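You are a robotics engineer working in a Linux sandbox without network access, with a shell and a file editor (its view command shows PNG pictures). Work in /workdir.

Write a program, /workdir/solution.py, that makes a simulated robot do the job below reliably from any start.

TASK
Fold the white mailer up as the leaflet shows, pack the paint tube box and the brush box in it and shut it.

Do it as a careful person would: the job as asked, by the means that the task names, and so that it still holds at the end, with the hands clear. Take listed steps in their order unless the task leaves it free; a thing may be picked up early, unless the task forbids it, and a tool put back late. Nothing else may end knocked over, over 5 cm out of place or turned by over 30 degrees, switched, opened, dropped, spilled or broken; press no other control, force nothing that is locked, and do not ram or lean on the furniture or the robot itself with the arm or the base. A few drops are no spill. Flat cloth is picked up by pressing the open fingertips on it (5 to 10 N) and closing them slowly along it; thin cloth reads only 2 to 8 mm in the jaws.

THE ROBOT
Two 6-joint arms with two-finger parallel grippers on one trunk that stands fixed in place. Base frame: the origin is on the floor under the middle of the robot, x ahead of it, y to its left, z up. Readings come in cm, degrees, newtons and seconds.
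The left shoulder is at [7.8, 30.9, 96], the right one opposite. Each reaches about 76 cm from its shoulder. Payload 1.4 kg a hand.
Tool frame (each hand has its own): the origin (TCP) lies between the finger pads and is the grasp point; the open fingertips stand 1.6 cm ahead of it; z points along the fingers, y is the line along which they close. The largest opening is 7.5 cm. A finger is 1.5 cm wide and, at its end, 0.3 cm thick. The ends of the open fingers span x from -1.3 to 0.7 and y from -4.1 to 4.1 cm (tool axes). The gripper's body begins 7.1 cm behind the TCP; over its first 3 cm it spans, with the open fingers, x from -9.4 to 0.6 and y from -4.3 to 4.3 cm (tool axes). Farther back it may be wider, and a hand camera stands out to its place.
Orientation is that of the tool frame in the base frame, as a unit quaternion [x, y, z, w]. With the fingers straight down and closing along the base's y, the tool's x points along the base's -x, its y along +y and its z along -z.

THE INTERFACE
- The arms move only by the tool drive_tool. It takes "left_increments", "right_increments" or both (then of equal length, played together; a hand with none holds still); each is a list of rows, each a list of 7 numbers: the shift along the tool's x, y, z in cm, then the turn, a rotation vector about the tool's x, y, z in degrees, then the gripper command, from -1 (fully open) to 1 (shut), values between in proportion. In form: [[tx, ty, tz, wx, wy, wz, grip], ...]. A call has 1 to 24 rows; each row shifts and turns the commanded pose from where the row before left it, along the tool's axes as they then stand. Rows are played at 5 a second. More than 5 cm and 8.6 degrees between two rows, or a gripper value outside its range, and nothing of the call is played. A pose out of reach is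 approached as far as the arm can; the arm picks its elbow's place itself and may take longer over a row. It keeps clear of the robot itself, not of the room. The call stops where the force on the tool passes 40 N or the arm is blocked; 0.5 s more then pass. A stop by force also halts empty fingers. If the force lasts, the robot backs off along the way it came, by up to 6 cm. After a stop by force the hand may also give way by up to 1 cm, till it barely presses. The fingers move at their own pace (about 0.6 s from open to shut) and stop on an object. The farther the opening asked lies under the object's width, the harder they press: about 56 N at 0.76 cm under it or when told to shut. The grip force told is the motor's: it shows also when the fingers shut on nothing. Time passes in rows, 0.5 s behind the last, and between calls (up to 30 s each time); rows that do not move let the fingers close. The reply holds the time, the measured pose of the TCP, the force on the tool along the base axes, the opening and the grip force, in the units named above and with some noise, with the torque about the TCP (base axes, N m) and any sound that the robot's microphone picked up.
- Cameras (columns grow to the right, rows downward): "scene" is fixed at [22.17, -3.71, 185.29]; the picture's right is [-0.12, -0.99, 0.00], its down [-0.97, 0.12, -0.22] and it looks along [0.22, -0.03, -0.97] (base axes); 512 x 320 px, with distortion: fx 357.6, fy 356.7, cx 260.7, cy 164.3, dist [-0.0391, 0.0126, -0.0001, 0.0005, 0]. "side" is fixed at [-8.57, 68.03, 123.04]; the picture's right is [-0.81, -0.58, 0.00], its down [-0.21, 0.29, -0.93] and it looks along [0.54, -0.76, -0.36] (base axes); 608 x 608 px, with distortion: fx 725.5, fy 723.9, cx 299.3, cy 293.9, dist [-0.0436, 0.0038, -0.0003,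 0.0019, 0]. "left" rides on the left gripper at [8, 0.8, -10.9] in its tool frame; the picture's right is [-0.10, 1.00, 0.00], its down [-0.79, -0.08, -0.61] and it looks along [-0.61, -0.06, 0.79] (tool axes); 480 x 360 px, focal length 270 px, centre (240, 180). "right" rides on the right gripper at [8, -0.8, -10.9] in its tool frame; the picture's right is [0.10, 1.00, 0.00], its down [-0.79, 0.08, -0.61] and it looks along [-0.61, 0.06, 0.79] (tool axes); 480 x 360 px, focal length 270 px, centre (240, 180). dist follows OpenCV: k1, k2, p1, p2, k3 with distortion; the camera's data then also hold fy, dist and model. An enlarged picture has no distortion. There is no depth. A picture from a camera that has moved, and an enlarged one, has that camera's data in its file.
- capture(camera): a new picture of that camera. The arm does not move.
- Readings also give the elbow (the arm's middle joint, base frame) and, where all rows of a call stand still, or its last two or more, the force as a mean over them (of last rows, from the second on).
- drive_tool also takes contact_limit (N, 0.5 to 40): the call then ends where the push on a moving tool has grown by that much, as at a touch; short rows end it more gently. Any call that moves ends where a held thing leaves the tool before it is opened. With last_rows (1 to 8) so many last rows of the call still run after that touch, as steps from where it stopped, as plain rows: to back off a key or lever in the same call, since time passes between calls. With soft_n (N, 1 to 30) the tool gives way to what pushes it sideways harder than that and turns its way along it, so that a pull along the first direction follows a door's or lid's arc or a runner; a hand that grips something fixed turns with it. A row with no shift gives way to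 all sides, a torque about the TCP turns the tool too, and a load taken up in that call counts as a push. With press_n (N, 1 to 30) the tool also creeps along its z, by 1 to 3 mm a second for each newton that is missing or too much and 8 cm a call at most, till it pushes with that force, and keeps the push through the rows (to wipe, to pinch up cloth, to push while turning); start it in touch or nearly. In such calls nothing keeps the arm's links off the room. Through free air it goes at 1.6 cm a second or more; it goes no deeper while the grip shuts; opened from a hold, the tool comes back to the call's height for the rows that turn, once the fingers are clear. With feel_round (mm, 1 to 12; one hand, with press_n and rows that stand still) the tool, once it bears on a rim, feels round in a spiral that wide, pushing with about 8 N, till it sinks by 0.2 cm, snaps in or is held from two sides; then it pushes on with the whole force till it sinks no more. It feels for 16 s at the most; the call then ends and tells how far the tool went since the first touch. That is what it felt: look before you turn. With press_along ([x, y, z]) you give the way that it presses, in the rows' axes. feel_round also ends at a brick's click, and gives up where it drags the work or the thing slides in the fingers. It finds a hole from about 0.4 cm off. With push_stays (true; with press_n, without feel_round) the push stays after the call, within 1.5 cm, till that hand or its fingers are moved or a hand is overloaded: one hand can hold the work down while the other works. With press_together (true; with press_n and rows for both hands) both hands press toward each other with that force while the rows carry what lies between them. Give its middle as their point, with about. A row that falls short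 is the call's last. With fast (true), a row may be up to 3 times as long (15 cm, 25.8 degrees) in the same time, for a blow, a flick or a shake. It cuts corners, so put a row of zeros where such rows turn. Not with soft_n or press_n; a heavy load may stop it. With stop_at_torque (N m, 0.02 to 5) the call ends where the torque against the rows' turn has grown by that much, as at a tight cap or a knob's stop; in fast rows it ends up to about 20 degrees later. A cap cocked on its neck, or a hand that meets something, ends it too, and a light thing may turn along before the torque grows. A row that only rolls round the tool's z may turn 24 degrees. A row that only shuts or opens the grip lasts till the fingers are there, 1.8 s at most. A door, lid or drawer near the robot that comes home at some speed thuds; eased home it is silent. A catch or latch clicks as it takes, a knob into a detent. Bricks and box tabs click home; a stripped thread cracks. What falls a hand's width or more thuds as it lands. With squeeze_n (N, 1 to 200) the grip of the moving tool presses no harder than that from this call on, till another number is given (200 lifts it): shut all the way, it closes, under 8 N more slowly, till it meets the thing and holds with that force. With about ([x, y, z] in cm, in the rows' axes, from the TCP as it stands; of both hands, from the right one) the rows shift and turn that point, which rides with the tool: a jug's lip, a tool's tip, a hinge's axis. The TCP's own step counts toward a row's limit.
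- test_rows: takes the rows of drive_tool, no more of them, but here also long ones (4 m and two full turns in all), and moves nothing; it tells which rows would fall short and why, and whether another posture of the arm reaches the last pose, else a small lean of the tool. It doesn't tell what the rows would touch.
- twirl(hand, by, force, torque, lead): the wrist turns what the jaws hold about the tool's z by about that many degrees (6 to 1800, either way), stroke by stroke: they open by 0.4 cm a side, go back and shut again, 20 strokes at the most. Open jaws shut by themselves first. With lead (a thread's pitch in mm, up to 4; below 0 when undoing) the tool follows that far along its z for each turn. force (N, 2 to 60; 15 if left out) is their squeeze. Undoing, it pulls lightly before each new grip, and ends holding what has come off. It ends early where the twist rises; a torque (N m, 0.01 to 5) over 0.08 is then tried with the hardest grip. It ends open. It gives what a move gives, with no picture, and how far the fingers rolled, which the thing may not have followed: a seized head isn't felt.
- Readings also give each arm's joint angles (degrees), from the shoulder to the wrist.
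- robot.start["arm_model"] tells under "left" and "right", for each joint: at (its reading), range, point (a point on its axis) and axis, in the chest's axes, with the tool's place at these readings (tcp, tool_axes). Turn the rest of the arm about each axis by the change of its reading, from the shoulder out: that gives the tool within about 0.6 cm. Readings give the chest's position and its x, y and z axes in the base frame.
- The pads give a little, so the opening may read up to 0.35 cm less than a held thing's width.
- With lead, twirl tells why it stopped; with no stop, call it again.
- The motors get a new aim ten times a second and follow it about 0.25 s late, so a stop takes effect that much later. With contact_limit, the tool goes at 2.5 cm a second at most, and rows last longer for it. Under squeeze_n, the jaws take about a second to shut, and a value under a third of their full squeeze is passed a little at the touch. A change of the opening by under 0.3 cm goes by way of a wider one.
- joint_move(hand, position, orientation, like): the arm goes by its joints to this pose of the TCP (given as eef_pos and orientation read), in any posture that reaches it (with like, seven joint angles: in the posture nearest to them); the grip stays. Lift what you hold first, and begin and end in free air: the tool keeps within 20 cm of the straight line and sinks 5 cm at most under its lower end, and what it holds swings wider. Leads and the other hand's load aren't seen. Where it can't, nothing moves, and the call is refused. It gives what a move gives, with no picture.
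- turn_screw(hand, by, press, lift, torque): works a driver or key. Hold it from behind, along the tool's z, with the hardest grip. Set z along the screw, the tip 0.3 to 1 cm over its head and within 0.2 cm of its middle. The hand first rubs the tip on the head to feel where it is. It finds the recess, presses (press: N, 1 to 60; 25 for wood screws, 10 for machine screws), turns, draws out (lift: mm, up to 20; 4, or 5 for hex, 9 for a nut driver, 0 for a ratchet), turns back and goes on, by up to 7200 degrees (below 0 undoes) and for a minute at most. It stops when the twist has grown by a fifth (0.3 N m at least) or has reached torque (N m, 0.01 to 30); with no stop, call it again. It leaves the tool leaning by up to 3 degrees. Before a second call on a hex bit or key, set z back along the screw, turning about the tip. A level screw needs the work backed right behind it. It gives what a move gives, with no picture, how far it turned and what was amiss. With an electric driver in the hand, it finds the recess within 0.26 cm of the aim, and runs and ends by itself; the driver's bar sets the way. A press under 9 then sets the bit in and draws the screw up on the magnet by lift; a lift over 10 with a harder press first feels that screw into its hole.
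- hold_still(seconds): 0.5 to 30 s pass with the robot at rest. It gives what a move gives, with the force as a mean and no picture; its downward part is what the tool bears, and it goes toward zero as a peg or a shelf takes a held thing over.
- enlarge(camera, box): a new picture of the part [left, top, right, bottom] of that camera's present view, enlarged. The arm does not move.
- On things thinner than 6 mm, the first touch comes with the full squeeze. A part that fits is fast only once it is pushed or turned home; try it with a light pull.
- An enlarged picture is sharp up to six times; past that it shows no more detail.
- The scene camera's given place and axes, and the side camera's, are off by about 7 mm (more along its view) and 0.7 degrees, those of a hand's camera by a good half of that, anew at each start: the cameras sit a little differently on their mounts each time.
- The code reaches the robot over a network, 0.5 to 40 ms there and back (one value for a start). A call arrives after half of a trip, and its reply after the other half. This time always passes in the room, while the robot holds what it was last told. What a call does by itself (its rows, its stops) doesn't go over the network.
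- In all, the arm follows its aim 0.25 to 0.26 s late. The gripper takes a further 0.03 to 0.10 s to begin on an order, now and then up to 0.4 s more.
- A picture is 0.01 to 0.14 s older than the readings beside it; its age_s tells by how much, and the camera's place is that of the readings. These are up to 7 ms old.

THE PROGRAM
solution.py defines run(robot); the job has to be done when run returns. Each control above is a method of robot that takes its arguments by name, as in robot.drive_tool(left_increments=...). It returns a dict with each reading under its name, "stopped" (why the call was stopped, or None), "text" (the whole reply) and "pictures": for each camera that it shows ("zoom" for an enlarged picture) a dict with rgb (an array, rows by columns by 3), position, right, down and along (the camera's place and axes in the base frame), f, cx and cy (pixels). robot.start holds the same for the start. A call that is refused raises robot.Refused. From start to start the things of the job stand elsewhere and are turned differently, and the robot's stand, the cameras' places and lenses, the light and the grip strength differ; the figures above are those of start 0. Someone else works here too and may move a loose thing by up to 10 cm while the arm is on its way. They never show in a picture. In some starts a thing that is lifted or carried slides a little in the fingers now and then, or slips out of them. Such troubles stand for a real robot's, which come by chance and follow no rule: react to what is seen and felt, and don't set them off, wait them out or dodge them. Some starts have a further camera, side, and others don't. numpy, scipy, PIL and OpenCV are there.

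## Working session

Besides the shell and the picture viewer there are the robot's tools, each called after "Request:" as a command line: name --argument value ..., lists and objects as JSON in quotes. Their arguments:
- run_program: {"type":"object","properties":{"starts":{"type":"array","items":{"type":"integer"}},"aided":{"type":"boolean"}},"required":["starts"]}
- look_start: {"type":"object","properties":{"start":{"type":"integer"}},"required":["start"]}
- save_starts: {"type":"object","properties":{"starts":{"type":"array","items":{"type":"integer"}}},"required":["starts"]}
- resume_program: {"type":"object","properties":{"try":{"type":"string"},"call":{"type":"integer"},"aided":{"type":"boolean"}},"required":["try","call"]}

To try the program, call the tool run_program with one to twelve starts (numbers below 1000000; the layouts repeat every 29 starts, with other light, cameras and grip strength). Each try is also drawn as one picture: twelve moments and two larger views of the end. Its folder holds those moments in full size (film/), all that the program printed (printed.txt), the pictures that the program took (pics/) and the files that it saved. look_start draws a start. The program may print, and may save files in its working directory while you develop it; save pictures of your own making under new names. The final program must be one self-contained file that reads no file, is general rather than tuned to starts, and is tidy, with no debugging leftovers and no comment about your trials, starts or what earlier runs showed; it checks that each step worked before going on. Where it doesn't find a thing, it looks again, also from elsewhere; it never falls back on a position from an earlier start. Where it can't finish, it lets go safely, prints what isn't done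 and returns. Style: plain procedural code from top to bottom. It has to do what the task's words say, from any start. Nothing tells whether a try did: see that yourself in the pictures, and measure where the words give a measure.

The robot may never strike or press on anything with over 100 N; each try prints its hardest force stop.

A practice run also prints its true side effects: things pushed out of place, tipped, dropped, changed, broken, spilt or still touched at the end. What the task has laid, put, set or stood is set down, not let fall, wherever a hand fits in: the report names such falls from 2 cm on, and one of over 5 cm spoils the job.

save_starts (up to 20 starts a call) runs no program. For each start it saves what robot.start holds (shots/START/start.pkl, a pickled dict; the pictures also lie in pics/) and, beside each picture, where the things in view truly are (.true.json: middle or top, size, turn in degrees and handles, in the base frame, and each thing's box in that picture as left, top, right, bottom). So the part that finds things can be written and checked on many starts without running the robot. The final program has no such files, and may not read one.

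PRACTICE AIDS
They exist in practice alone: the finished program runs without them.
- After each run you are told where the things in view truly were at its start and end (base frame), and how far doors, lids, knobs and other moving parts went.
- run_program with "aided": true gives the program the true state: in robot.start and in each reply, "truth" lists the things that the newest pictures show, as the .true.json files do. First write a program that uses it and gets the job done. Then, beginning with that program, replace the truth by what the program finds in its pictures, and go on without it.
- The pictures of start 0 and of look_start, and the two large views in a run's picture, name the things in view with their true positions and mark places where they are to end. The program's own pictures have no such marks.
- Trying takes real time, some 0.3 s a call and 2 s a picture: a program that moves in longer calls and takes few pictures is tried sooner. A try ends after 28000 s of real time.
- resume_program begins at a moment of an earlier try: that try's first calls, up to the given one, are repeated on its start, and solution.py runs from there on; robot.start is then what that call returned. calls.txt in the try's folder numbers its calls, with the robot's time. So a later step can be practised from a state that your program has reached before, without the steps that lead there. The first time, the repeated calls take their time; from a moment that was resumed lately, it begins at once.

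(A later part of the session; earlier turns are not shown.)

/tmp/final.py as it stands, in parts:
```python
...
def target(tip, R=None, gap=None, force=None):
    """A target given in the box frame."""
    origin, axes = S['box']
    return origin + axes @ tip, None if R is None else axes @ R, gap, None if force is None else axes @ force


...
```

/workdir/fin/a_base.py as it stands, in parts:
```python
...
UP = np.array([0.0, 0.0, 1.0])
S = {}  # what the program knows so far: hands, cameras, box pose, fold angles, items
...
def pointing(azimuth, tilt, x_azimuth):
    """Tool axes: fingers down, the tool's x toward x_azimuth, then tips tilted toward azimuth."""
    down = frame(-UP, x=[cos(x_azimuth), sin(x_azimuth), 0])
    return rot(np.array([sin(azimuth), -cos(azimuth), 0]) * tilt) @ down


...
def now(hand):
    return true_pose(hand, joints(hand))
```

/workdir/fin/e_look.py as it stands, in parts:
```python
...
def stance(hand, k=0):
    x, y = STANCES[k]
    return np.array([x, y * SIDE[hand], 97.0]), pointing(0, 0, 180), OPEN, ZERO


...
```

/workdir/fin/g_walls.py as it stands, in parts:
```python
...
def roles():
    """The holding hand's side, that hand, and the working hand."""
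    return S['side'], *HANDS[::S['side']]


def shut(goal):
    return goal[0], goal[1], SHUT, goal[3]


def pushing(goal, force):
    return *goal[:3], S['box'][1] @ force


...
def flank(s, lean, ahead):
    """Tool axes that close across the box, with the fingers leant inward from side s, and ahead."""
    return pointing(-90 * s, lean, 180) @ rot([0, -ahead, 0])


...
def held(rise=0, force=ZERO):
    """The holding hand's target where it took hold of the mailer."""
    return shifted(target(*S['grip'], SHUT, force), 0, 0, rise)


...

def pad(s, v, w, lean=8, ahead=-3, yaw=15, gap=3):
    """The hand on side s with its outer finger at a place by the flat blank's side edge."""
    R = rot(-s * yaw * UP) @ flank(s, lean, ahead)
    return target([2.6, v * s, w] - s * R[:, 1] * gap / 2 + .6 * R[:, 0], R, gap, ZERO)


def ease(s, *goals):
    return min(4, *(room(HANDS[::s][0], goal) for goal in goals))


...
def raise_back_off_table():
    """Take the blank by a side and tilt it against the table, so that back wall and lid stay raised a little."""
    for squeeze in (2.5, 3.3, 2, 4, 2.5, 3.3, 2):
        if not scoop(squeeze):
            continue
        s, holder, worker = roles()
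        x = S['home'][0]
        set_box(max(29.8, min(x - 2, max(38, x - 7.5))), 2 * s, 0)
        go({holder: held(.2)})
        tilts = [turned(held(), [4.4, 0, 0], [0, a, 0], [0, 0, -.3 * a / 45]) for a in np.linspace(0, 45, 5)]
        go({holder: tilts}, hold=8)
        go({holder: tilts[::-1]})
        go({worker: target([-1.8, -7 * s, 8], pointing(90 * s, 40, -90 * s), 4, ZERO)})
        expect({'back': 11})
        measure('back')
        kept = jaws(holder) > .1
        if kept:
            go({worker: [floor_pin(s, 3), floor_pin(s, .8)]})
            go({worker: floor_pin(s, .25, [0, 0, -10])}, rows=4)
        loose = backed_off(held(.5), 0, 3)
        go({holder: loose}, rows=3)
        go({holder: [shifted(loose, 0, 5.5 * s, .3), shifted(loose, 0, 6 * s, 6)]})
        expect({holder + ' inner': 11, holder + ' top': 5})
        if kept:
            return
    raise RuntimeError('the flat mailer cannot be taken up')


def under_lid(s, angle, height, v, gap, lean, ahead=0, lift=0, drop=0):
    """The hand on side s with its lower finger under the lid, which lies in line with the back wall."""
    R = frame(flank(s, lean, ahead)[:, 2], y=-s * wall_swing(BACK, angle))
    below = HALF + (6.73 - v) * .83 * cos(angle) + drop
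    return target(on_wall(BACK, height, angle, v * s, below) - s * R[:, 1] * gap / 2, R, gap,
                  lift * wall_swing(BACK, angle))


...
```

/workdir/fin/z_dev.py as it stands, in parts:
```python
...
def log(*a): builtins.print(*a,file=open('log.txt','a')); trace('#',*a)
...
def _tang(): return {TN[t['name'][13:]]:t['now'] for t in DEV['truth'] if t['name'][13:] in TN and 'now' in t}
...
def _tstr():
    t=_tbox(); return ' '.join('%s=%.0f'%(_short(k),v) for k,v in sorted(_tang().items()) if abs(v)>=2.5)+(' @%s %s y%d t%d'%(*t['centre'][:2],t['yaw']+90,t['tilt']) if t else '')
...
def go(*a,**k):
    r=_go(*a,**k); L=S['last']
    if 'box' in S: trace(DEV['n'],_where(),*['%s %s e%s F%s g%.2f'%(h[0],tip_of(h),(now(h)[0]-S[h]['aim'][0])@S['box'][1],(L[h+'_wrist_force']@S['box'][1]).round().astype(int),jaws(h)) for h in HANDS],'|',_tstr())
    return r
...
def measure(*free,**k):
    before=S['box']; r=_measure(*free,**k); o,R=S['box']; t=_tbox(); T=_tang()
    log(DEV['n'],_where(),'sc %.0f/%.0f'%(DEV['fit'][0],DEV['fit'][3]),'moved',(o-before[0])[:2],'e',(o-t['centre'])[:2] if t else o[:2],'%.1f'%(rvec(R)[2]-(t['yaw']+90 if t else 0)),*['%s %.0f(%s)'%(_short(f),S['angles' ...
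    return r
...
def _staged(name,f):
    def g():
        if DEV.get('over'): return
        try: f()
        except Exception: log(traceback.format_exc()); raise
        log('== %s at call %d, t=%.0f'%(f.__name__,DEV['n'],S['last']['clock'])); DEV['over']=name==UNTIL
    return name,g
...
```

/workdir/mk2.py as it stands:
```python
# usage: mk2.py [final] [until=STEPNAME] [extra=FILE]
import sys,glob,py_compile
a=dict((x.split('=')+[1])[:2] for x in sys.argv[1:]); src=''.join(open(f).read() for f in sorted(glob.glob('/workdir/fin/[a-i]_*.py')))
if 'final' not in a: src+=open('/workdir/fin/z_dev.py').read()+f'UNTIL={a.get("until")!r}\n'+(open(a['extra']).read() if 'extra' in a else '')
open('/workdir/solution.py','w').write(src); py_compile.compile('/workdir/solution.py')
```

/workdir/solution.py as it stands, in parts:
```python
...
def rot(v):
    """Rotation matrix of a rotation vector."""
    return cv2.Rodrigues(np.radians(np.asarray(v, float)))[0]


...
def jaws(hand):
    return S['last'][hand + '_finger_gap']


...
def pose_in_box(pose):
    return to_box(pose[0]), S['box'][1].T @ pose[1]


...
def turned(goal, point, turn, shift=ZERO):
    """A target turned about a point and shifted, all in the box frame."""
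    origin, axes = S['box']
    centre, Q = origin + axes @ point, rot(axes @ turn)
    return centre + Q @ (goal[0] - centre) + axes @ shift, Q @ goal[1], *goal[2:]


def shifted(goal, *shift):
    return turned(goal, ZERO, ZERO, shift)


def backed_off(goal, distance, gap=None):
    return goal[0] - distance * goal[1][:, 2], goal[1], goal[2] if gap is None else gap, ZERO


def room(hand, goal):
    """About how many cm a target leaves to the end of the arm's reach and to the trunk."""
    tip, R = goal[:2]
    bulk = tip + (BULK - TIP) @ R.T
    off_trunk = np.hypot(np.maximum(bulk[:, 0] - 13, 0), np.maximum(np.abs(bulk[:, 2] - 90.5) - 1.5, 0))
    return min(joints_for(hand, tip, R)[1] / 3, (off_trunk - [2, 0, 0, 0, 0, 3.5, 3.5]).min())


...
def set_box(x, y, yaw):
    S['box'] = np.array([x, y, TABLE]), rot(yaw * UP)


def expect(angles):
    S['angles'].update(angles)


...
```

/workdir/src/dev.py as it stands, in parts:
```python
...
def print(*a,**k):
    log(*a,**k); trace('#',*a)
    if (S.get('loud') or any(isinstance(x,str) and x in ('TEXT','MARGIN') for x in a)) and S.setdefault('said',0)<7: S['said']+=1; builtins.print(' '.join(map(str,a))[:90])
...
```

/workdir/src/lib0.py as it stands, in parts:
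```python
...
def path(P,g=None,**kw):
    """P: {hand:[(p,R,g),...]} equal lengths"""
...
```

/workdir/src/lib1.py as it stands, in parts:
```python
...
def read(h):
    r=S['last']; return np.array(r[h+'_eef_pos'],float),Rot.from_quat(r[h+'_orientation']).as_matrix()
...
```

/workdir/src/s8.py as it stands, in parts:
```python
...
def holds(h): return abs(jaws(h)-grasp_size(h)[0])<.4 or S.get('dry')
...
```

```bash
cd /workdir; ls runs | tail -8; for s in 062_start60 062_start3; do echo == $s; grep -v '^#.*item' runs/$s/trace.txt | grep -E 'scoop|raise_back' | head -42 | cut -c1-190; done
```

```text
060_start7
060_start9
061_start2
061_start7
062_start2
062_start3
062_start31
062_start60
== 062_start60
34 scoop:12 l [ 1.4 17.9  4.1] e[-0.2 -0.3 -0.2] F[-5 -1  0] g3.05 r [  1.6 -18.2   4.5] e[-0.   0.   0.2] F[-2 -2  0] g2.99 |  @48.5 8.1 y-21 t0
# 37 scoop:14 sc 167/0 moved [-0.1  0.1] e [-0.7 -0.2] -0.4 |  @48.5 8.1 y-21 t0
38 scoop:17 l [ 1.7 18.   1.1] e[ 0.1 -0.   0.1] F[-1  0  0] g3.05 r [  1.7 -18.    1. ] e[ 0.  -0.   0.2] F[0 0 0] g2.99 |  @48.5 8.1 y-21 t0
39 scoop:18 l [ 1.7 17.8  0.4] e[ 0.  -0.   0.1] F[-1  0  1] g3.05 r [  1.8 -17.7   0.4] e[0.2 0.1 0.1] F[-1 -1  0] g2.99 |  @48.5 8.1 y-21 t0
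40 scoop:19 l [ 1.3 17.7 -0. ] e[-0.3 -0.1 -0.4] F[-3  0  0] g3.05 r [  1.6 -17.9   0.2] e[-0.  -0.1 -0.1] F[0 0 0] g2.99 |  @48.5 8.1 y-21 t0
41 scoop:20 l [ 1.4 16.9 -0. ] e[-0.2 -0.1 -0.4] F[0 3 0] g3.09 r [  1.6 -16.9   0.1] e[-0.1  0.  -0.2] F[ 0 -4  1] g3.02 |  @48.5 8.3 y-21 t0
42 scoop:21 l [ 1.5 16.7  0.2] e[-0.2 -0.3 -0.1] F[-3 -1 -1] g3.01 r [  1.7 -16.9   0.2] e[ 0.1  0.1 -0.1] F[ 0 -1  1] g3.03 |  @48.6 8.3 y-21 t0
43 scoop:22 l [ 1.7 15.6  0.3] e[ 0.  -1.4 -0. ] F[-2  0  0] g3.01 r [  2.  -15.9   3.8] e[-0.  1.  1.] F[0 0 1] g3.03 |  @48.7 9.2 y-23 t0
44 scoop:24 l [ 1.7 15.6  0.4] e[ 0.  -1.4 -0. ] F[-1  0  1] g3.01 r [  2.2 -13.1   2.1] e[0.1 0.5 0.6] F[ 0 -1  1] g3.03 |  @48.7 9.2 y-23 t0
45 scoop:26 l [ 1.7 15.6  0.4] e[ 0.  -1.4  0. ] F[ 0  0 -1] g3.01 r [  2.  -14.4   0.7] e[-0.1  0.   0.2] F[0 1 1] g0.01 |  @48.7 9.2 y-23 t0
46 scoop:27 l [ 1.9 14.8  8.3] e[ 0.3  0.1 -0. ] F[1 0 0] g3.01 r [  2.  -14.4   0.7] e[-0.1  0.   0.2] F[1 1 1] g0.01 |  @48.7 9.2 y-23 t0
47 scoop:29 l [ 1.9 14.8  8.3] e[ 0.3  0.1 -0. ] F[1 0 0] g3.01 r [  2.  -15.9   7. ] e[-0.1 -0.1  0.1] F[ 0  1 -1] g3.01 |  @48.7 9.1 y-23 t0
48 scoop:12 l [ 1.8 18.2  4.5] e[0.1 0.  0.2] F[-1  0 -1] g3.01 r [  1.5 -18.1   4.5] e[-0.1  0.1  0.3] F[ 0 -1  0] g3.01 |  @48.7 9.1 y-23 t0
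# 51 scoop:14 sc 169/0 moved [0.2 1.1] e [-0.7 -0.1] -0.6 |  @48.7 9.1 y-23 t0
52 scoop:17 l [ 1.8 18.3  1.1] e[0.2 0.3 0.1] F[-2 -2  1] g3.01 r [  1.8 -18.    1.2] e[0.1 0.  0.3] F[ 0 -1  0] g3.01 |  @48.7 9.1 y-23 t0
53 scoop:18 l [ 1.6 17.9  0.2] e[-0.1  0.1 -0.1] F[1 1 0] g3.01 r [  1.7 -17.6   0.5] e[0.1 0.3 0.3] F[1 1 0] g3.01 |  @48.7 9.1 y-23 t0
54 scoop:19 l [ 1.4 17.7  0.1] e[-0.3 -0.1 -0.3] F[0 0 0] g3.01 r [  1.8 -18.    0. ] e[ 0.1 -0.1 -0.2] F[0 0 3] g3.01 |  @48.7 9.1 y-23 t0
55 scoop:20 l [ 1.4 16.8 -0.1] e[-0.2 -0.2 -0.4] F[2 3 2] g3.04 r [  1.6 -17.1   0.1] e[-0.1 -0.1 -0.1] F[ 1 -3  2] g3.02 |  @48.7 9.1 y-23 t0
56 scoop:21 l [ 1.8 15.7  0.9] e[ 0.1 -1.2  0.6] F[0 0 0] g3.03 r [  1.9 -16.2   0.3] e[0.3 0.7 0. ] F[ 0 -1  0] g3.00 |  @48.9 10.1 y-25 t0
57 scoop:22 l [ 1.8 15.7  0.9] e[ 0.1 -1.3  0.6] F[ 0  0 -1] g3.03 r [  2.  -15.8   3.8] e[-0.1  1.   1.1] F[0 0 1] g3.00 |  @49.0 10.4 y-26 t0
58 scoop:24 l [ 1.8 15.7  0.9] e[ 0.1 -1.3  0.6] F[1 1 0] g3.03 r [  2.1 -13.1   2.2] e[-0.   0.5  0.7] F[ 1 -1  2] g3.00 |  @49.0 10.4 y-26 t0
59 scoop:26 l [ 1.8 15.7  0.9] e[ 0.1 -1.3  0.6] F[1 0 0] g3.03 r [  2.1 -14.4   0.8] e[-0.   0.   0.2] F[0 0 0] g0.02 |  @49.0 10.4 y-26 t0
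60 scoop:27 l [ 1.6 14.7  8.2] e[-0.   0.  -0.1] F[ 0 -1 -1] g3.03 r [  2.1 -14.5   0.8] e[0.  0.  0.2] F[-1  0  1] g0.02 |  @49.0 10.4 y-26 t0
61 scoop:29 l [ 1.6 14.7  8.3] e[-0.  0. -0.] F[0 1 0] g3.03 r [  2.2 -15.8   7. ] e[0.1 0.  0.1] F[0 0 0] g2.99 |  @49.0 10.3 y-26 t0
62 scoop:12 l [ 1.6 18.3  4.4] e[-0.1  0.1  0.1] F[-1 -1  2] g3.03 r [  1.6 -18.2   4.4] e[-0.1  0.   0.1] F[-1 -2  0] g2.99 |  @49.0 10.3 y-26 t0
# 65 scoop:14 sc 168/0 moved [0.3 1.2] e [-0.7 -0.1] -0.3 |  @49.0 10.3 y-26 t0
66 scoop:17 l [ 1.4 17.8  0.6] e[-0.3 -0.2 -0.3] F[-4 -1  0] g3.03 r [  1.7 -17.9   1.2] e[0.1 0.1 0.3] F[ 0 -1  1] g2.99 |  @49.0 10.3 y-26 t0
67 scoop:18 l [ 1.7 17.7  0.3] e[ 0.1 -0.1 -0.1] F[0 1 0] g3.03 r [  1.7 -17.6   0.5] e[0.  0.2 0.2] F[-1  0  0] g2.99 |  @49.0 10.3 y-26 t0
68 scoop:19 l [ 1.3 17.8  0.1] e[-0.3  0.  -0.3] F[-2 -2  1] g3.03 r [  1.7 -18.1   0.2] e[ 0.1 -0.2 -0.1] F[-1 -2  0] g2.99 |  @49.0 10.3 y-26 t0
69 scoop:20 l [ 1.4 16.9 -0.1] e[-0.2 -0.1 -0.4] F[2 3 2] g3.06 r [  1.6 -17.    0.1] e[-0.1 -0.  -0.2] F[-1 -3  1] g3.03 |  @49.0 10.5 y-26 t0
70 scoop:21 l [ 1.8 15.7  0.5] e[ 0.1 -1.2  0.1] F[ 2  0 -1] g3.03 r [  1.7 -16.5   0.3] e[0.1 0.5 0.1] F[-1  1  0] g3.03 |  @49.2 11.2 y-28 t0
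71 scoop:22 l [ 1.7 15.6  0.4] e[ 0.1 -1.3 -0. ] F[2 1 0] g3.03 r [  1.9 -15.9   3.9] e[-0.2  1.   1.1] F[-1  0  2] g2.99 |  @49.3 11.5 y-28 t0
72 scoop:24 l [ 1.7 15.6  0.4] e[ 0.1 -1.3 -0. ] F[2 1 0] g3.03 r [  2.1 -13.1   2.2] e[0.1 0.5 0.7] F[1 0 0] g2.99 |  @49.3 11.5 y-28 t0
73 scoop:26 l [ 1.7 15.6  0.4] e[ 0.  -1.4 -0. ] F[3 1 0] g3.03 r [  2.1 -14.4   0.8] e[0.  0.1 0.3] F[-1  0  1] g0.01 |  @49.3 11.5 y-28 t0
74 scoop:27 l [ 1.5 14.8  8.2] e[-0.1  0.1 -0.1] F[1 0 0] g3.03 r [  2.1 -14.3   0.8] e[0.  0.1 0.3] F[0 0 1] g0.01 |  @49.3 11.5 y-28 t0
75 scoop:29 l [ 1.5 14.7  8.2] e[-0.1  0.  -0.1] F[1 0 0] g3.03 r [  2.1 -15.9   6.9] e[ 0.1 -0.  -0. ] F[ 0  0 -2] g2.99 |  @49.3 11.4 y-28 t0
76 scoop:12 l [ 1.6 18.3  4.3] e[-0.1  0.1 -0.1] F[-2  0  0] g3.03 r [  1.6 -18.1   4.4] e[0.  0.1 0.2] F[ 0 -1  0] g2.99 |  @49.3 11.4 y-28 t0
# 79 scoop:14 sc 163/0 moved [0.3 1. ] e [-0.7 -0.2] -0.8 |  @49.3 11.4 y-28 t0
80 scoop:17 l [ 1.6 18.2  0.9] e[-0.1  0.2 -0.1] F[-2 -2  0] g3.03 r [  1.7 -17.8   1. ] e[0.  0.2 0.1] F[0 0 1] g2.99 |  @49.3 11.4 y-28 t0
81 scoop:18 l [ 1.6 17.8  0.2] e[-0.1  0.  -0.2] F[ 2  1 -2] g3.03 r [  1.6 -17.7   0.4] e[-0.   0.1  0.1] F[-1 -2  0] g2.99 |  @49.3 11.4 y-28 t0
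82 scoop:19 l [ 1.4 17.7  0.3] e[-0.3 -0.1 -0.1] F[-2 -2 -1] g3.03 r [  1.8 -17.9   0.2] e[ 0.2 -0.  -0.1] F[ 0 -1  0] g2.99 |  @49.3 11.4 y-28 t0
83 scoop:20 l [ 1.4 16.8  0. ] e[-0.2 -0.2 -0.4] F[3 5 1] g3.05 r [  1.9 -17.1   0.1] e[ 0.3 -0.1 -0.1] F[ 0 -3  1] g3.01 |  @49.3 11.5 y-28 t0
== 062_start3
34 scoop:12 l [ 1.6 18.2  4.4] e[-0.   0.   0.2] F[0 0 1] g3.04 r [  1.6 -18.2   4.4] e[-0.1 -0.   0.1] F[-3 -2  0] g3.02 |  @46.5 9.5 y-12 t0
# 37 scoop:14 sc 179/0 moved [-0. -0.] e [ 0.3 -0.1] 0.5 |  @46.5 9.5 y-12 t0
38 scoop:17 l [ 1.7 18.   1.1] e[ 0.  -0.1  0.3] F[ 1 -1  0] g3.04 r [  1.8 -17.9   1. ] e[0.1 0.1 0.2] F[ 1 -1  0] g3.02 |  @46.5 9.5 y-12 t0
39 scoop:18 l [ 1.5 17.7  0.4] e[-0.2 -0.1  0.1] F[-2  1  1] g3.04 r [  1.7 -17.6   0.4] e[0.  0.2 0.1] F[-2 -2  0] g3.02 |  @46.5 9.5 y-12 t0
40 scoop:19 l [ 1.5 17.9  0.4] e[-0.1  0.1  0.1] F[-1 -1  3] g3.04 r [  2.  -17.8   0.3] e[ 0.3 -0.   0. ] F[-1  0  2] g3.02 |  @46.5 9.5 y-12 t0
41 scoop:20 l [ 1.6 17.3  0.4] e[-0.   0.3  0.2] F[3 4 3] g3.05 r [  1.8 -16.9   0.3] e[0.1 0.  0. ] F[-2 -5  2] g3.02 |  @46.6 9.8 y-12 t0
42 scoop:21 l [ 1.5 17.2  0.4] e[-0.1  0.3  0.1] F[-1  4  2] g3.06 r [  1.8 -16.9   0.3] e[0.2 0.  0.1] F[ 2 -1  1] g3.02 |  @46.6 9.8 y-12 t0
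43 scoop:22 l [ 1.6 15.9  0.4] e[ 0.  -1.1  0.2] F[-1  1  2] g3.05 r [  1.9 -16.1   3.4] e[-0.2  0.8  0.6] F[0 0 1] g2.98 |  @46.4 8.2 y-12 t0
44 scoop:24 l [ 1.6 15.9  0.4] e[ 0.  -1.1  0.2] F[-1  0  2] g3.05 r [  2.1 -13.2   1.9] e[0.  0.4 0.4] F[-1 -1  1] g2.98 |  @46.4 8.2 y-12 t0
45 scoop:26 l [ 1.6 15.8  0.4] e[ 0.  -1.1  0.2] F[-1  1  3] g3.05 r [  2.  -14.6   0.4] e[-0.  -0.1 -0.1] F[-1 -1  1] g0.02 |  @46.4 8.2 y-12 t0
46 scoop:27 l [ 1.4 14.6  8.1] e[-0.2 -0.1 -0.1] F[2 1 0] g3.06 r [  2.  -14.6   0.4] e[-0.1 -0.1 -0.1] F[0 0 0] g0.02 |  @46.4 8.2 y-12 t0
47 scoop:29 l [ 1.4 14.6  8.1] e[-0.2 -0.1 -0.1] F[2 0 0] g3.06 r [  2.2 -15.7   7.1] e[0.1 0.1 0.1] F[ 1  0 -1] g2.98 |  @46.4 8.0 y-12 t0
48 scoop:12 l [ 1.5 18.3  4.4] e[-0.1  0.1  0.2] F[-2  0  0] g3.06 r [  1.6 -18.3   4.4] e[-0.  -0.1  0.2] F[-2 -2 -1] g2.98 |  @46.4 8.0 y-12 t0
# 51 scoop:14 sc 184/0 moved [-0.1 -1.4] e [ 0.3 -0. ] 1.0 |  @46.4 8.0 y-12 t0
52 scoop:17 l [ 1.6 17.8  0.8] e[-0.  -0.2 -0. ] F[-2 -1  2] g3.06 r [  1.7 -18.1   0.9] e[ 0.1 -0.1  0.1] F[0 0 1] g2.98 |  @46.4 8.0 y-12 t0
53 scoop:18 l [ 1.7 17.8  0.4] e[0.  0.  0.1] F[-1  0  2] g3.06 r [  1.8 -17.7   0.4] e[0.2 0.2 0.1] F[-2 -1  0] g2.98 |  @46.4 8.0 y-12 t0
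54 scoop:19 l [ 1.6 17.8  0.4] e[0.  0.  0.1] F[-3  0  2] g3.06 r [  1.9 -17.7   0.3] e[0.3 0.2 0. ] F[2 1 3] g2.98 |  @46.4 8.0 y-12 t0
55 scoop:20 l [ 1.7 17.3  0.4] e[0.1 0.3 0.1] F[1 4 1] g3.05 r [  1.8 -16.9   0.3] e[0.2 0.1 0. ] F[ 0 -3  2] g3.02 |  @46.5 8.4 y-12 t0
56 scoop:21 l [ 1.7 17.3  0.4] e[0.1 0.3 0.1] F[-1  4  0] g3.05 r [  1.8 -16.9   0.3] e[0.1 0.1 0.1] F[ 0 -1  2] g3.01 |  @46.5 8.4 y-12 t0
57 scoop:22 l [ 1.7 17.2  0.4] e[0.1 0.2 0.1] F[0 3 2] g3.05 r [  2.1 -16.7   2.8] e[-0.   0.2  0.1] F[ 0 -2  0] g3.01 | Rin=3 Rout=6 Rtop=4 @46.4 8.3 y-12 t2
58 scoop:24 l [ 1.6 16.4  0.4] e[ 0.  -0.6  0.1] F[-4  0  1] g3.04 r [  2.1 -13.4   1.7] e[0.  0.2 0.1] F[-2 -1  1] g2.99 | Lout=3 Rout=4 Rtop=3 @46.0 7.6 y-13 t6
59 scoop:26 l [ 1.7 15.6  0.4] e[ 0.1 -1.4  0.2] F[-2 -1  1] g3.04 r [  2.5 -13.6   2. ] e[0.4 0.9 1.5] F[1 1 2] g0.23 | Rout=34 Rtop=2 @45.4 6.4 y-10 t1
60 scoop:27 l [ 1.5 14.5  8.1] e[-0.2 -0.2 -0.1] F[0 0 0] g3.06 r [  2.5 -13.6   2. ] e[0.4 0.8 1.5] F[0 1 3] g0.23 | Rout=34 Rtop=2 @45.4 6.4 y-10 t1
# 63 scoop:32 sc 124/14 moved [-0.9 -1.6] e [ 0.4 -0.1] 0.3 | Rout=34 Rtop=2 @45.4 6.4 y-10 t0
```

```bash
cd /workdir; cat > /tmp/x1.py <<'EOF'
def exp_scoop():
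    for s in (-1,1):
        S['side']=s; _,holder,worker=roles()
        if ease(s, pad(s, 19.5, 4), pad(s, 19, 0), pad(s, 18.5, 1.8, 8, 30))<0: log('side',s,'no room'); continue
        pin=lambda w,f=0: target([1.2,-6*s,w],pointing(90*s,40,-90*s),4,-f*UP)
        go({holder:pad(s,19.8,4),worker:pin(7)},step=3.5,turn=8); measure()
        go({worker:pin(1)}); go({worker:pin(.25,10)},rows=4)
        for sq,lean,yaw,dn in ((2.5,8,15,2),(1.2,8,15,1.5),(4,8,15,2.5),(2.5,18,15,2),(2.5,0,15,2),(2.5,8,3,2),(2.5,8,35,2),(1.8,8,15,1.5),(2.5,8,15,2)):
            P=lambda v,w,i=0,d=0,l=lean,a=-3,y=yaw: pushing(pad(s,v,w,l,a,y),[0,-i*s,-d])
            go({holder:[P(19.8,3),P(19.4,.6)]}); go({holder:[P(19.2,.02),P(19.2,.02,0,dn)]},rows=2)
            go({holder:P(18.45,.02,sq,dn)},rows=4)
            e=lambda:(now(holder)[0]-S[holder]['aim'][0])@S['box'][1]*[1,s,1]
            e0=e()
            go({holder:[P(18.45,.02,sq,0),P(18.35,1.8,sq)]},step=.6,turn=8); e1=e(); a1=_tstr()
            go({holder:[P(18.35,1.8,sq,0,lean,30),P(18.35,1.8,sq,0,50,30,0)]},step=.6,turn=8); e2=e(); a2=_tstr()
            go({holder:[P(20.5,1.8,0,0,50,30,0),P(21,3.5,0,0,50,30,0)]},step=1)
            log('T',s,sq,lean,yaw,dn,e0,e1,e2,'|',a1.split('@')[0],'|',a2,'|',_tang().get(holder+' outer'))
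        go({holder:pad(s,19.8,5),worker:pin(8)})
        go({h:stance(h) for h in HANDS},step=4,turn=8)
STEPS=[STEPS[0],STEPS[1],_staged('x',exp_scoop)]
EOF
python3 mk2.py extra=/tmp/x1.py
```

```text
(no output)
```

Request:
run_program --starts '[60,3]' --aided true

```text
start 60: the program ran to its end; ended at 165 s after 95 calls; force stops 0; side effects: none; picture: runs/063_start60/film.png
truly, at the start (base frame, cm): white mailer middle [48.6, 7.9, 74.1], turned -111.0 degrees; paint tube box middle [59.6, -8.8, 76.0], turned -159.0 degrees; white mailer inside top [48.9, 7.8, 74.3], turned -111.0 degrees; brush box middle [48.8, 35.7, 75.5], turned -42.0 degrees; white mailer right inner wall middle [42.8, -7.3, 74.1], turned to -0.0 degrees (shut 90.0, open 0.0); white mailer left front ear middle [45.8, 19.5, 74.1], turned to -0.0 degrees (shut 90.0, open 0.0); white mailer right wall top middle [43.8, -4.8, 74.1], turned to -0.0 degrees (shut 90.0, open 0.0)
truly, at the end (base frame, cm): white mailer middle [48.4, 8.2, 74.2], turned -110.0 degrees; paint tube box middle [54.7, -35.5, 76.0], turned -179.0 degrees; white mailer inside top [48.8, 8.1, 74.3], turned -110.0 degrees; brush box middle [55.6, 41.2, 75.5], turned 1.0 degrees; white mailer left front ear middle [45.6, 19.8, 74.2], turned to 0.0 degrees (shut 90.0, open 0.0); white mailer front wall middle [42.0, 10.6, 74.2], turned to 0.0 degrees (shut 90.0, open 0.0); white mailer right inner wall middle [42.7, -7.0, 74.3], turned to 1.0 degrees (shut 90.0, open 0.0); white mailer right wall top middle [43.6, -4.5, 74.2], turned to 0.9 degrees (shut 90.0, open 0.0); white mailer right front ear middle [38.7, 1.3, 74.2], turned to -0.0 degrees (shut 90.0, open 0.0); white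 mailer left outer wall middle [52.2, 18.3, 74.2], turned to 0.0 degrees (shut 90.0, open 0.0); white mailer left wall top middle [53.1, 20.9, 74.2], turned to -0.0 degrees (shut 90.0, open 0.0); white mailer left inner wall middle [54.1, 23.5, 74.2], turned to -0.0 degrees (shut 90.0, open 0.0); white mailer right outer wall middle [44.6, -1.9, 74.2], turned to 0.1 degrees (shut 90.0, open 0.0); white mailer right back ear middle [51.2, -3.3, 74.2], turned to -0.0 degrees (shut 90.0, open 0.0); white mailer left back ear middle [58.1, 15.1, 74.2], turned to 0.0 degrees (shut 90.0, open 0.0); white mailer back wall middle [54.8, 5.8, 74.2], turned to 0.0 degrees (shut 90.0, open 0.0)
truly, parts that move: white mailer right inner wall turns from 90 (shut) to 0 (open) degrees: -0 at the start, -0 to 5.9 on the way, 1 at the end; white mailer left front ear turns from 90 (shut) to 0 (open) degrees: -0 at the start, -0 to -0 on the way, 0 at the end; white mailer right wall top turns from 90 (shut) to 0 (open) degrees: -0 at the start, -0.1 to 6.6 on the way, 0.9 at the end; white mailer front wall turns from 90 (shut) to 0 (open) degrees: 0 at the start, 0 to 0 on the way, 0 at the end; white mailer right front ear turns from 90 (shut) to 0 (open) degrees: -0 at the start, -0 to -0 on the way, -0 at the end; white mailer left outer wall turns from 90 (shut) to 0 (open) degrees: -0 at the start, -0 to -0 on the way, 0 at the end; white mailer left wall top turns from 90 (shut) to 0 (open) degrees: -0 at the start, -0 to -0 on the way, -0 at the end; white mailer left inner wall turns from 90 (shut) to 0 (open) degrees: 0 at the start, 0 to 0 on the way, -0 at the end
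The mailer is folded, packed and shut.

start 3: the program ran to its end; ended at 274 s after 157 calls; force stops 0; side effects: none; picture: runs/063_start3/film.png
truly, at the start (base frame, cm): white mailer middle [46.5, 9.5, 74.1], turned -102.0 degrees; paint tube box middle [61.1, -14.5, 76.0], turned -175.0 degrees; white mailer inside top [46.9, 9.4, 74.3], turned -102.0 degrees; brush box middle [62.3, 25.2, 75.5], turned -14.0 degrees; white mailer left inner wall middle [49.9, 25.4, 74.1], turned to -0.0 degrees (shut 90.0, open 0.0); white mailer left front ear middle [42.0, 20.5, 74.1], turned to -0.0 degrees (shut 90.0, open 0.0); white mailer left wall top middle [49.3, 22.8, 74.1], turned to -0.0 degrees (shut 90.0, open 0.0); white mailer right inner wall middle [43.1, -6.5, 74.1], turned to 0.0 degrees (shut 90.0, open 0.0)
truly, at the end (base frame, cm): white mailer middle [46.2, 9.2, 74.2], turned -103.0 degrees; paint tube box middle [53.2, -35.8, 76.0], turned 179.0 degrees; white mailer inside top [46.6, 9.1, 74.3], turned -103.0 degrees; brush box middle [53.8, 42.4, 75.5], turned -1.0 degrees; white mailer left front ear middle [41.9, 20.3, 74.2], turned to 0.0 degrees (shut 90.0, open 0.0); white mailer front wall middle [39.6, 10.7, 74.2], turned to 0.0 degrees (shut 90.0, open 0.0); white mailer left outer wall middle [48.6, 19.7, 74.2], turned to 0.1 degrees (shut 90.0, open 0.0); white mailer right inner wall middle [42.7, -6.7, 74.2], turned to 0.7 degrees (shut 90.0, open 0.0); white mailer left wall top middle [49.2, 22.5, 74.2], turned to 0.9 degrees (shut 90.0, open 0.0); white mailer left inner wall middle [49.8, 25.1, 74.3], turned to 1.0 degrees (shut 90.0, open 0.0); white mailer right front ear middle [37.6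, 1.1, 74.2], turned to 0.6 degrees (shut 90.0, open 0.0); white mailer right wall top middle [43.3, -4.0, 74.2], turned to 0.6 degrees (shut 90.0, open 0.0); white mailer right outer wall middle [43.9, -1.3, 74.2], turned to 0.1 degrees (shut 90.0, open 0.0); white mailer left back ear middle [54.9, 17.3, 74.2], turned to 0.1 degrees (shut 90.0, open 0.0); white mailer back wall middle [52.9, 7.7, 74.2], turned to 0.0 degrees (shut 90.0, open 0.0); white mailer right back ear middle [50.6, -1.9, 74.2], turned to 0.1 degrees (shut 90.0, open 0.0)
truly, parts that move: white mailer left inner wall turns from 90 (shut) to 0 (open) degrees: -0 at the start, -0 to 5.2 on the way, 1 at the end; white mailer left front ear turns from 90 (shut) to 0 (open) degrees: -0 at the start, -0 to -0 on the way, 0 at the end; white mailer left wall top turns from 90 (shut) to 0 (open) degrees: -0 at the start, -0.1 to 6 on the way, 0.9 at the end; white mailer right inner wall turns from 90 (shut) to 0 (open) degrees: 0 at the start, 0 to 7 on the way, 0.7 at the end; white mailer front wall turns from 90 (shut) to 0 (open) degrees: 0 at the start, 0 to 0 on the way, 0 at the end; white mailer left outer wall turns from 90 (shut) to 0 (open) degrees: -0 at the start, -0 to 9.4 on the way, 0.1 at the end; white mailer right front ear turns from 90 (shut) to 0 (open) degrees: -0 at the start, -0 to 0.7 on the way, 0.6 at the end; white mailer right wall top turns from 90 (shut) to 0 (open) degrees: -0 at the start, -0.1 to 7.9 on the way, 0.6 at the end
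The mailer is folded, packed and shut.
```

```bash
cd /workdir; grep -hE '^T|^side' runs/063_start60/log.txt runs/063_start3/log.txt
```

```text
T -1 2.5 8 15 2 [-0.1 -0.1 -0.3] [ 0.  -0.2 -0.1] [-0.  -0.8  0.8] | Rin=4 Rout=6 Rtop=4  |  @48.5 8.1 y-21 t0 | -0.0
T -1 1.2 8 15 1.5 [ 0.1  0.  -0.2] [ 0.4 -0.5  0. ] [-0.  -0.3  0.4] |   |  @48.5 8.1 y-21 t0 | 0.7
T -1 4 8 15 2.5 [ 0.  -0.1 -0.3] [ 0.1 -0.3  0. ] [ 0.1 -0.5  0.5] | Rin=4 Rout=7 Rtop=5  | Rin=6 Rout=8 Rtop=7 @48.5 8.1 y-21 t0 | 0.0
T -1 2.5 18 15 2 [-0.   0.  -0.2] [ 0.  -0.1  0. ] [ 0.  -0.2  0.2] | Rin=4 Rout=7 Rtop=4  | Rin=4 Rout=8 Rtop=5 @48.5 8.1 y-21 t0 | 0.2
T -1 2.5 0 15 2 [ 0.1 -0.6 -0. ] [ 0.6 -1.4  0.1] [-0.2 -0.8  0.8] |   |  @48.5 8.1 y-21 t0 | 0.0
T -1 2.5 8 3 2 [-0.1 -0.1 -0.2] [ 0.3 -1.   0.3] [-0.1 -0.8  0.9] |   |  @48.5 8.1 y-21 t0 | 0.2
T -1 2.5 8 35 2 [ 0.1 -0.  -0.2] [ 0.2 -0.1 -0.2] [ 0.1 -0.3  0.3] | Rin=3 Rout=7 Rtop=4  | Rin=5 Rout=8 Rtop=6 @48.5 8.1 y-21 t0 | 0.2
T -1 1.8 8 15 1.5 [-0.1 -0.1 -0.2] [ 0.  -0.2  0.1] [ 0.  -0.1  0.1] | Rin=4 Rout=8 Rtop=5  | Rin=4 Rout=8 Rtop=5 @48.5 8.1 y-21 t0 | 0.1
T -1 2.5 8 15 2 [-0.  -0.1 -0.3] [ 0.1 -0.2 -0.1] [-0.  -0.3  0.3] | Rin=4 Rout=7 Rtop=4  | Rin=4 Rout=9 Rtop=5 @48.4 8.1 y-21 t0 | 0.1
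side 1 no room
T -1 2.5 8 15 2 [0.1 0.  0. ] [ 0.1 -0.  -0.1] [-0.2 -0.8  0.6] | Rin=3 Rout=6 Rtop=4  |  @46.5 9.5 y-12 t0 | -0.0
T -1 1.2 8 15 1.5 [ 0.1  0.  -0. ] [ 0.1  0.  -0.2] [-0.1 -0.1 -0. ] | Rin=3 Rout=6 Rtop=3  | Rin=4 Rout=8 Rtop=5 @46.5 9.5 y-12 t0 | 0.1
T -1 4 8 15 2.5 [-0.  -0.1 -0. ] [-0.  -0.1  0. ] [ 0.  -0.6  0.6] | Rin=4 Rout=6 Rtop=5  | Rin=7 Rout=10 Rtop=8 @46.5 9.5 y-12 t0 | -0.0
T -1 2.5 18 15 2 [0.1 0.  0. ] [ 0.1 -0.  -0.1] [-0.1 -0.4  0.3] | Rin=3 Rout=6 Rtop=4  | Rin=5 Rout=10 Rtop=6 @46.5 9.5 y-12 t0 | -0.0
T -1 2.5 0 15 2 [ 0.  -0.   0.2] [ 0.3 -1.6  0.4] [-0.2 -0.9  0.7] |   |  @46.5 9.5 y-12 t0 | 0.0
T -1 2.5 8 3 2 [ 0.2 -0.  -0. ] [ 0.3 -0.  -0.1] [-0.2 -0.8  0.7] | Rin=3 Rout=6 Rtop=4  |  @46.5 9.5 y-12 t0 | -0.0
T -1 2.5 8 35 2 [ 0.2 -0.   0. ] [ 0.3 -0.  -0.1] [-0.  -0.4  0.4] | Rin=3 Rout=6 Rtop=4  | Rin=5 Rout=10 Rtop=6 @46.5 9.5 y-12 t0 | -0.0
T -1 1.8 8 15 1.5 [-0.  0.  0.] [ 0.  -0.  -0.1] [-0.  -0.2  0.1] | Rin=3 Rout=6 Rtop=4  | Rin=4 Rout=9 Rtop=5 @46.5 9.5 y-12 t0 | -0.0
T -1 2.5 8 15 2 [0.2 0.  0. ] [ 0.2 -0.1 -0.1] [ 0.  -0.4  0.3] | Rin=4 Rout=6 Rtop=4  | Rin=5 Rout=10 Rtop=6 @46.5 9.5 y-12 t0 | -0.0
T 1 2.5 8 15 2 [ 0.1 -0.2  0.2] [ 0.1 -0.2 -0. ] [-0.5 -1.1  0.2] | Lin=3 Lout=5 Ltop=3  |  @46.4 9.6 y-12 t0 | 0.1
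T 1 1.2 8 15 1.5 [0.2 0.1 0.2] [-0.  -0.1 -0.1] [-0.1  0.   0. ] | Lin=2 Lout=6 Ltop=3  | Lin=4 Lout=7 Ltop=4 @46.4 9.6 y-12 t0 | 0.2
T 1 4 8 15 2.5 [ 0.1 -0.3  0.2] [-0.  -0.3 -0.1] [-0.1 -0.5  0.3] | Lin=4 Lout=6 Ltop=4  | Lin=5 Lout=8 Ltop=6 @46.4 9.6 y-12 t0 | 0.2
T 1 2.5 18 15 2 [-0.7 -0.2  0.2] [-0.8 -0.2 -0.2] [-0.4 -0.7  0.2] | Lin=3 Lout=5 Ltop=3  | Lin=4 Lout=9 Ltop=5 @46.6 9.6 y-12 t0 | 0.2
T 1 2.5 0 15 2 [ 0.  -0.2  0.3] [-0.4 -1.4 -0.1] [-0.6 -1.2  0.4] |   |  @46.6 9.6 y-12 t0 | 0.0
T 1 2.5 8 3 2 [ 0.  -0.2  0.2] [ 0.2 -1.   0.5] [-0.6 -1.1  0.3] |   |  @46.6 9.6 y-12 t0 | 0.2
T 1 2.5 8 35 2 [-0.  -0.   0.2] [-0.1 -0.1  0.1] [-0.5 -0.7 -0.1] | Lin=4 Lout=7 Ltop=4  | Lin=4 Lout=9 Ltop=5 @46.6 9.6 y-12 t0 | 0.2
T 1 1.8 8 15 1.5 [ 0.1 -0.1  0.2] [-0.  -0.2  0.2] [-0.2 -0.2  0.1] | Lin=3 Lout=7 Ltop=4  | Lin=4 Lout=8 Ltop=5 @46.6 9.6 y-12 t0 | 0.1
T 1 2.5 8 15 2 [ 0.1 -0.1  0.2] [-0.  -0.1  0. ] [-0.2 -0.3  0.2] | Lin=3 Lout=6 Ltop=4  | Lin=5 Lout=8 Ltop=5 @46.6 9.6 y-12 t0 | 0.1
```

```bash
cd /workdir; python3 - <<'EOF'
p='fin/g_walls.py'; t=open(p).read()
a=t.index('def pad('); b=t.index('def under_lid(')
new='''def pad(s, v, w, lean=18, ahead=-3, yaw=25, gap=3, inward=0, down=0):
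    """The hand on side s with the corner of its outer finger at a place by the blank's side flap."""
    R = rot(-s * yaw * UP) @ flank(s, lean, ahead)
    return target([2.6, v * s, w] - s * R[:, 1] * gap / 2 + .6 * R[:, 0], R, gap, [0, -inward * s, -down])


def floor_pin(s, w, newtons=0, u=-1.8, v=6):
    """The working hand's open fingers over the floor, when the hand on side s holds."""
    return target([u, -v * s, w], pointing(90 * s, 40, -90 * s), 4, -newtons * UP)


def scoop_room(s):
    holder, worker = HANDS[::s]
    return min(4, room(worker, floor_pin(s, 7, 0, 1.2)), room(worker, floor_pin(s, 0, 0, 1.2)),
               *(room(holder, pad(s, *each)) for each in ((19.8, 4), (19, 0), (16.3, 5.6, 35, 30, 0),
                                                          (14.8, .6, 50, 30, 0))))


def scoop(push):
    """With the floor pinned, lift a side flap by pressing a finger on its edge, and slide the jaws on to it."""
    for _ in range(3):
        S['side'] = max((1, -1), key=lambda s: scoop_room(s) + .01 * s * (S['box'][0][1] - 2))
        s, holder, worker = roles()
        go({holder: pad(s, 19.8, 4), worker: floor_pin(s, 7, 0, 1.2)}, step=3.5, turn=8)
        before = S['box'][0]
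        measure()
        if np.linalg.norm(S['box'][0] - before) < 1.5:
            break
    go({holder: pad(s, 19.5, .6), worker: floor_pin(s, 1, 0, 1.2)})
    go({holder: [pad(s, 19.3, 0), pad(s, 19.3, 0, down=2)], worker: [floor_pin(s, .25, f, 1.2) for f in (5, 10)]},
       rows=2)
    go({holder: pad(s, 18.45, 0, inward=push, down=2)}, rows=4)
    go({holder: [pad(s, 18.45, 0, inward=push), pad(s, 18.3, 1.8, inward=push),
                 pad(s, 17.4, 4, 22, 10, 20, inward=push), pad(s, 16.2, 5.2, 35, 30, 0, inward=1.5)]}, step=.6, turn=8)
    go({holder: [pad(s, 14.6, 3.4, 45, 30, 0, inward=.5), pad(s, 14.3, 2, 50, 30, 0)]}, step=.6)
    closing = [pad(s, 14.8, w, 50, 30, 0, gap) for w, gap in ((1.2, 2.4), (.6, 1.8), (.6, 1.2), (.6, .6), (.6, .3))]
    go({holder: closing[:-1] + [shut(closing[-1])]}, rows=2, hold=2)
    go({worker: [floor_pin(s, 1, 0, 1.2), floor_pin(s, 9, 0, 1.2, 13)]})
    if jaws(holder) < .1:
        go({holder: [pad(s, 14.8, 1.5, 50, 30, 0), pad(s, 17, 6, 50, 30, 0)]})
        return False
    expect({holder + ' inner': 22, holder + ' top': 16})
    measure()
    S['grip'] = pose_in_box(now(holder))
    return True


def raise_back_off_table():
    """Take the blank by a side and tilt it against the table, so that back wall and lid stay raised a little."""
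    for push in (2.2, 1.8, 3, 2.2, 3.6, 1.5, 2.6):
        if not scoop(push):
            continue
        s, holder, worker = roles()
        x = S['home'][0]
        set_box(max(29.8, min(x - 2, max(38, x - 7.5))), 2 * s, 0)
        go({holder: held(.2), worker: floor_pin(s, 10, 0, 1.2, 16)})
        tilts = [turned(held(), [4.4, 0, 0], [0, a, 0], [0, 0, -.3 * a / 45]) for a in np.linspace(0, 45, 5)]
        go({holder: tilts}, hold=8)
        go({holder: tilts[::-1]})
        go({worker: floor_pin(s, 8, v=7)})
        expect({'back': 11})
        measure('back')
        kept = jaws(holder) > .1
        if kept:
            go({worker: [floor_pin(s, 3), floor_pin(s, .8)]})
            go({worker: floor_pin(s, .25, 10)}, rows=4)
        loose = backed_off(held(.5), 0, 3)
        go({holder: loose}, rows=3)
        go({holder: [shifted(loose, 0, 5.5 * s, .3), shifted(loose, 0, 6 * s, 6)]})
        expect({holder + ' inner': 11, holder + ' top': 5})
        if kept:
            return
    raise RuntimeError('the flat mailer cannot be taken up')


'''
t=t[:a]+new+t[b:]
t=t.replace("floor_pin(s, .25, [0, 0, -10])","floor_pin(s, .25, 10)")
open(p,'w').write(t)
EOF
grep -n "floor_pin" fin/*.py | cut -c1-170; python3 mk2.py; cat > /tmp/r.py <<'EOF'
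import sys; sys.path.insert(0,'/workdir')
import solution as M
from solution import *
for h in HANDS: S[h]={'errors':np.zeros(12)}
P=[(41,-5,-1),(46,5,1),(49,8,-21),(47,10,-12),(32,8,10),(37,7,2),(46,-5,23),(28,5,-18),(32,-2,-20),(43,2,8),(38,-3,1),(40,12,-22),(37,13,-27),(43,-4,7),(30,8,-10),(49,4,1),(47,14,-18),(38,12,1),(33,14,-27),(42,-1,21),(28,-5,25),(28,14,25),(50,14,25),(50,-6,-27),(28,-5,-27)]
for i,p in enumerate(P):
    set_box(*p); print(i,p,['%.1f'%scoop_room(s) for s in (1,-1)],[[round(room(HANDS[::s][1],floor_pin(s,w,0,1.2,v)),1) for w,v in((9,13),)] for s in (1,-1)])
EOF
python3 /tmp/r.py
```

```text
fin/g_walls.py:66:def floor_pin(s, w, newtons=0, u=-1.8, v=6):
fin/g_walls.py:73:    return min(4, room(worker, floor_pin(s, 7, 0, 1.2)), room(worker, floor_pin(s, 0, 0, 1.2)),
fin/g_walls.py:83:        go({holder: pad(s, 19.8, 4), worker: floor_pin(s, 7, 0, 1.2)}, step=3.5, turn=8)
fin/g_walls.py:88:    go({holder: pad(s, 19.5, .6), worker: floor_pin(s, 1, 0, 1.2)})
fin/g_walls.py:89:    go({holder: [pad(s, 19.3, 0), pad(s, 19.3, 0, down=2)], worker: [floor_pin(s, .25, f, 1.2) for f in (5, 10)]},
fin/g_walls.py:97:    go({worker: [floor_pin(s, 1, 0, 1.2), floor_pin(s, 9, 0, 1.2, 13)]})
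fin/g_walls.py:115:        go({holder: held(.2), worker: floor_pin(s, 10, 0, 1.2, 16)})
fin/g_walls.py:119:        go({worker: floor_pin(s, 8, v=7)})
fin/g_walls.py:124:            go({worker: [floor_pin(s, 3), floor_pin(s, .8)]})
fin/g_walls.py:125:            go({worker: floor_pin(s, .25, 10)}, rows=4)
fin/g_walls.py:173:            go({worker: floor_pin(s, 1.6)}, rows=3)
fin/g_walls.py:175:            go({holder: lid_at(62, 62, rise=.3), worker: floor_pin(s, 1.6)}, step=1.5)
fin/g_walls.py:176:            go({holder: lid_at(62, 62), worker: floor_pin(s, .25, 10)}, rows=5)
fin/g_walls.py:226:    go({worker: [floor_pin(s, 1), target([-3, -12 * s, 8]),
0 (41, -5, -1) ['4.0', '4.0'] [[np.float64(12.4)], [np.float64(16.9)]]
1 (46, 5, 1) ['4.0', '3.8'] [[np.float64(16.1)], [np.float64(12.1)]]
2 (49, 8, -21) ['-25.3', '2.5'] [[np.float64(20.7)], [np.float64(-4.9)]]
3 (47, 10, -12) ['-8.1', '4.0'] [[np.float64(19.3)], [np.float64(3.9)]]
4 (32, 8, 10) ['2.5', '4.0'] [[np.float64(16.9)], [np.float64(11.4)]]
5 (37, 7, 2) ['4.0', '4.0'] [[np.float64(17.3)], [np.float64(11.6)]]
6 (46, -5, 23) ['4.0', '-18.6'] [[np.float64(-0.7)], [np.float64(19.1)]]
7 (28, 5, -18) ['4.0', '-5.9'] [[np.float64(5.5)], [np.float64(5.8)]]
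8 (32, -2, -20) ['4.0', '-6.0'] [[np.float64(7.9)], [np.float64(9.3)]]
9 (43, 2, 8) ['4.0', '3.7'] [[np.float64(12.4)], [np.float64(16.9)]]
10 (38, -3, 1) ['4.0', '4.0'] [[np.float64(13.2)], [np.float64(17.0)]]
11 (40, 12, -22) ['0.5', '3.1'] [[np.float64(15.5)], [np.float64(-0.6)]]
12 (37, 13, -27) ['2.4', '1.0'] [[np.float64(10.2)], [np.float64(-2.6)]]
13 (43, -4, 7) ['4.0', '4.0'] [[np.float64(9.4)], [np.float64(17.7)]]
14 (30, 8, -10) ['4.0', '1.3'] [[np.float64(10.6)], [np.float64(6.1)]]
15 (49, 4, 1) ['1.2', '-4.3'] [[np.float64(13.9)], [np.float64(12.5)]]
16 (47, 14, -18) ['-15.3', '3.1'] [[np.float64(21.5)], [np.float64(-1.6)]]
17 (38, 12, 1) ['4.0', '4.0'] [[np.float64(18.2)], [np.float64(7.3)]]
18 (33, 14, -27) ['4.0', '0.6'] [[np.float64(6.2)], [np.float64(-3.2)]]
19 (42, -1, 21) ['4.0', '-5.3'] [[np.float64(5.5)], [np.float64(15.4)]]
20 (28, -5, 25) ['-5.3', '4.0'] [[np.float64(3.4)], [np.float64(2.3)]]
21 (28, 14, 25) ['-1.9', '2.8'] [[np.float64(15.0)], [np.float64(2.3)]]
22 (50, 14, 25) ['-21.5', '-50.8'] [[np.float64(-23.7)], [np.float64(16.9)]]
23 (50, -6, -27) ['-44.1', '-13.8'] [[np.float64(18.6)], [np.float64(-19.7)]]
24 (28, -5, -27) ['4.0', '-50.5'] [[np.float64(1.4)], [np.float64(9.3)]]
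```

```bash
cd /workdir; sed -i 's/go({worker: \[floor_pin(s, 1, 0, 1.2), floor_pin(s, 9, 0, 1.2, 13)\]})/go({worker: [floor_pin(s, 1, 0, 1.2), floor_pin(s, 7, 0, 1.2)]})/' fin/g_walls.py; python3 mk2.py
```

```text
(no output)
```

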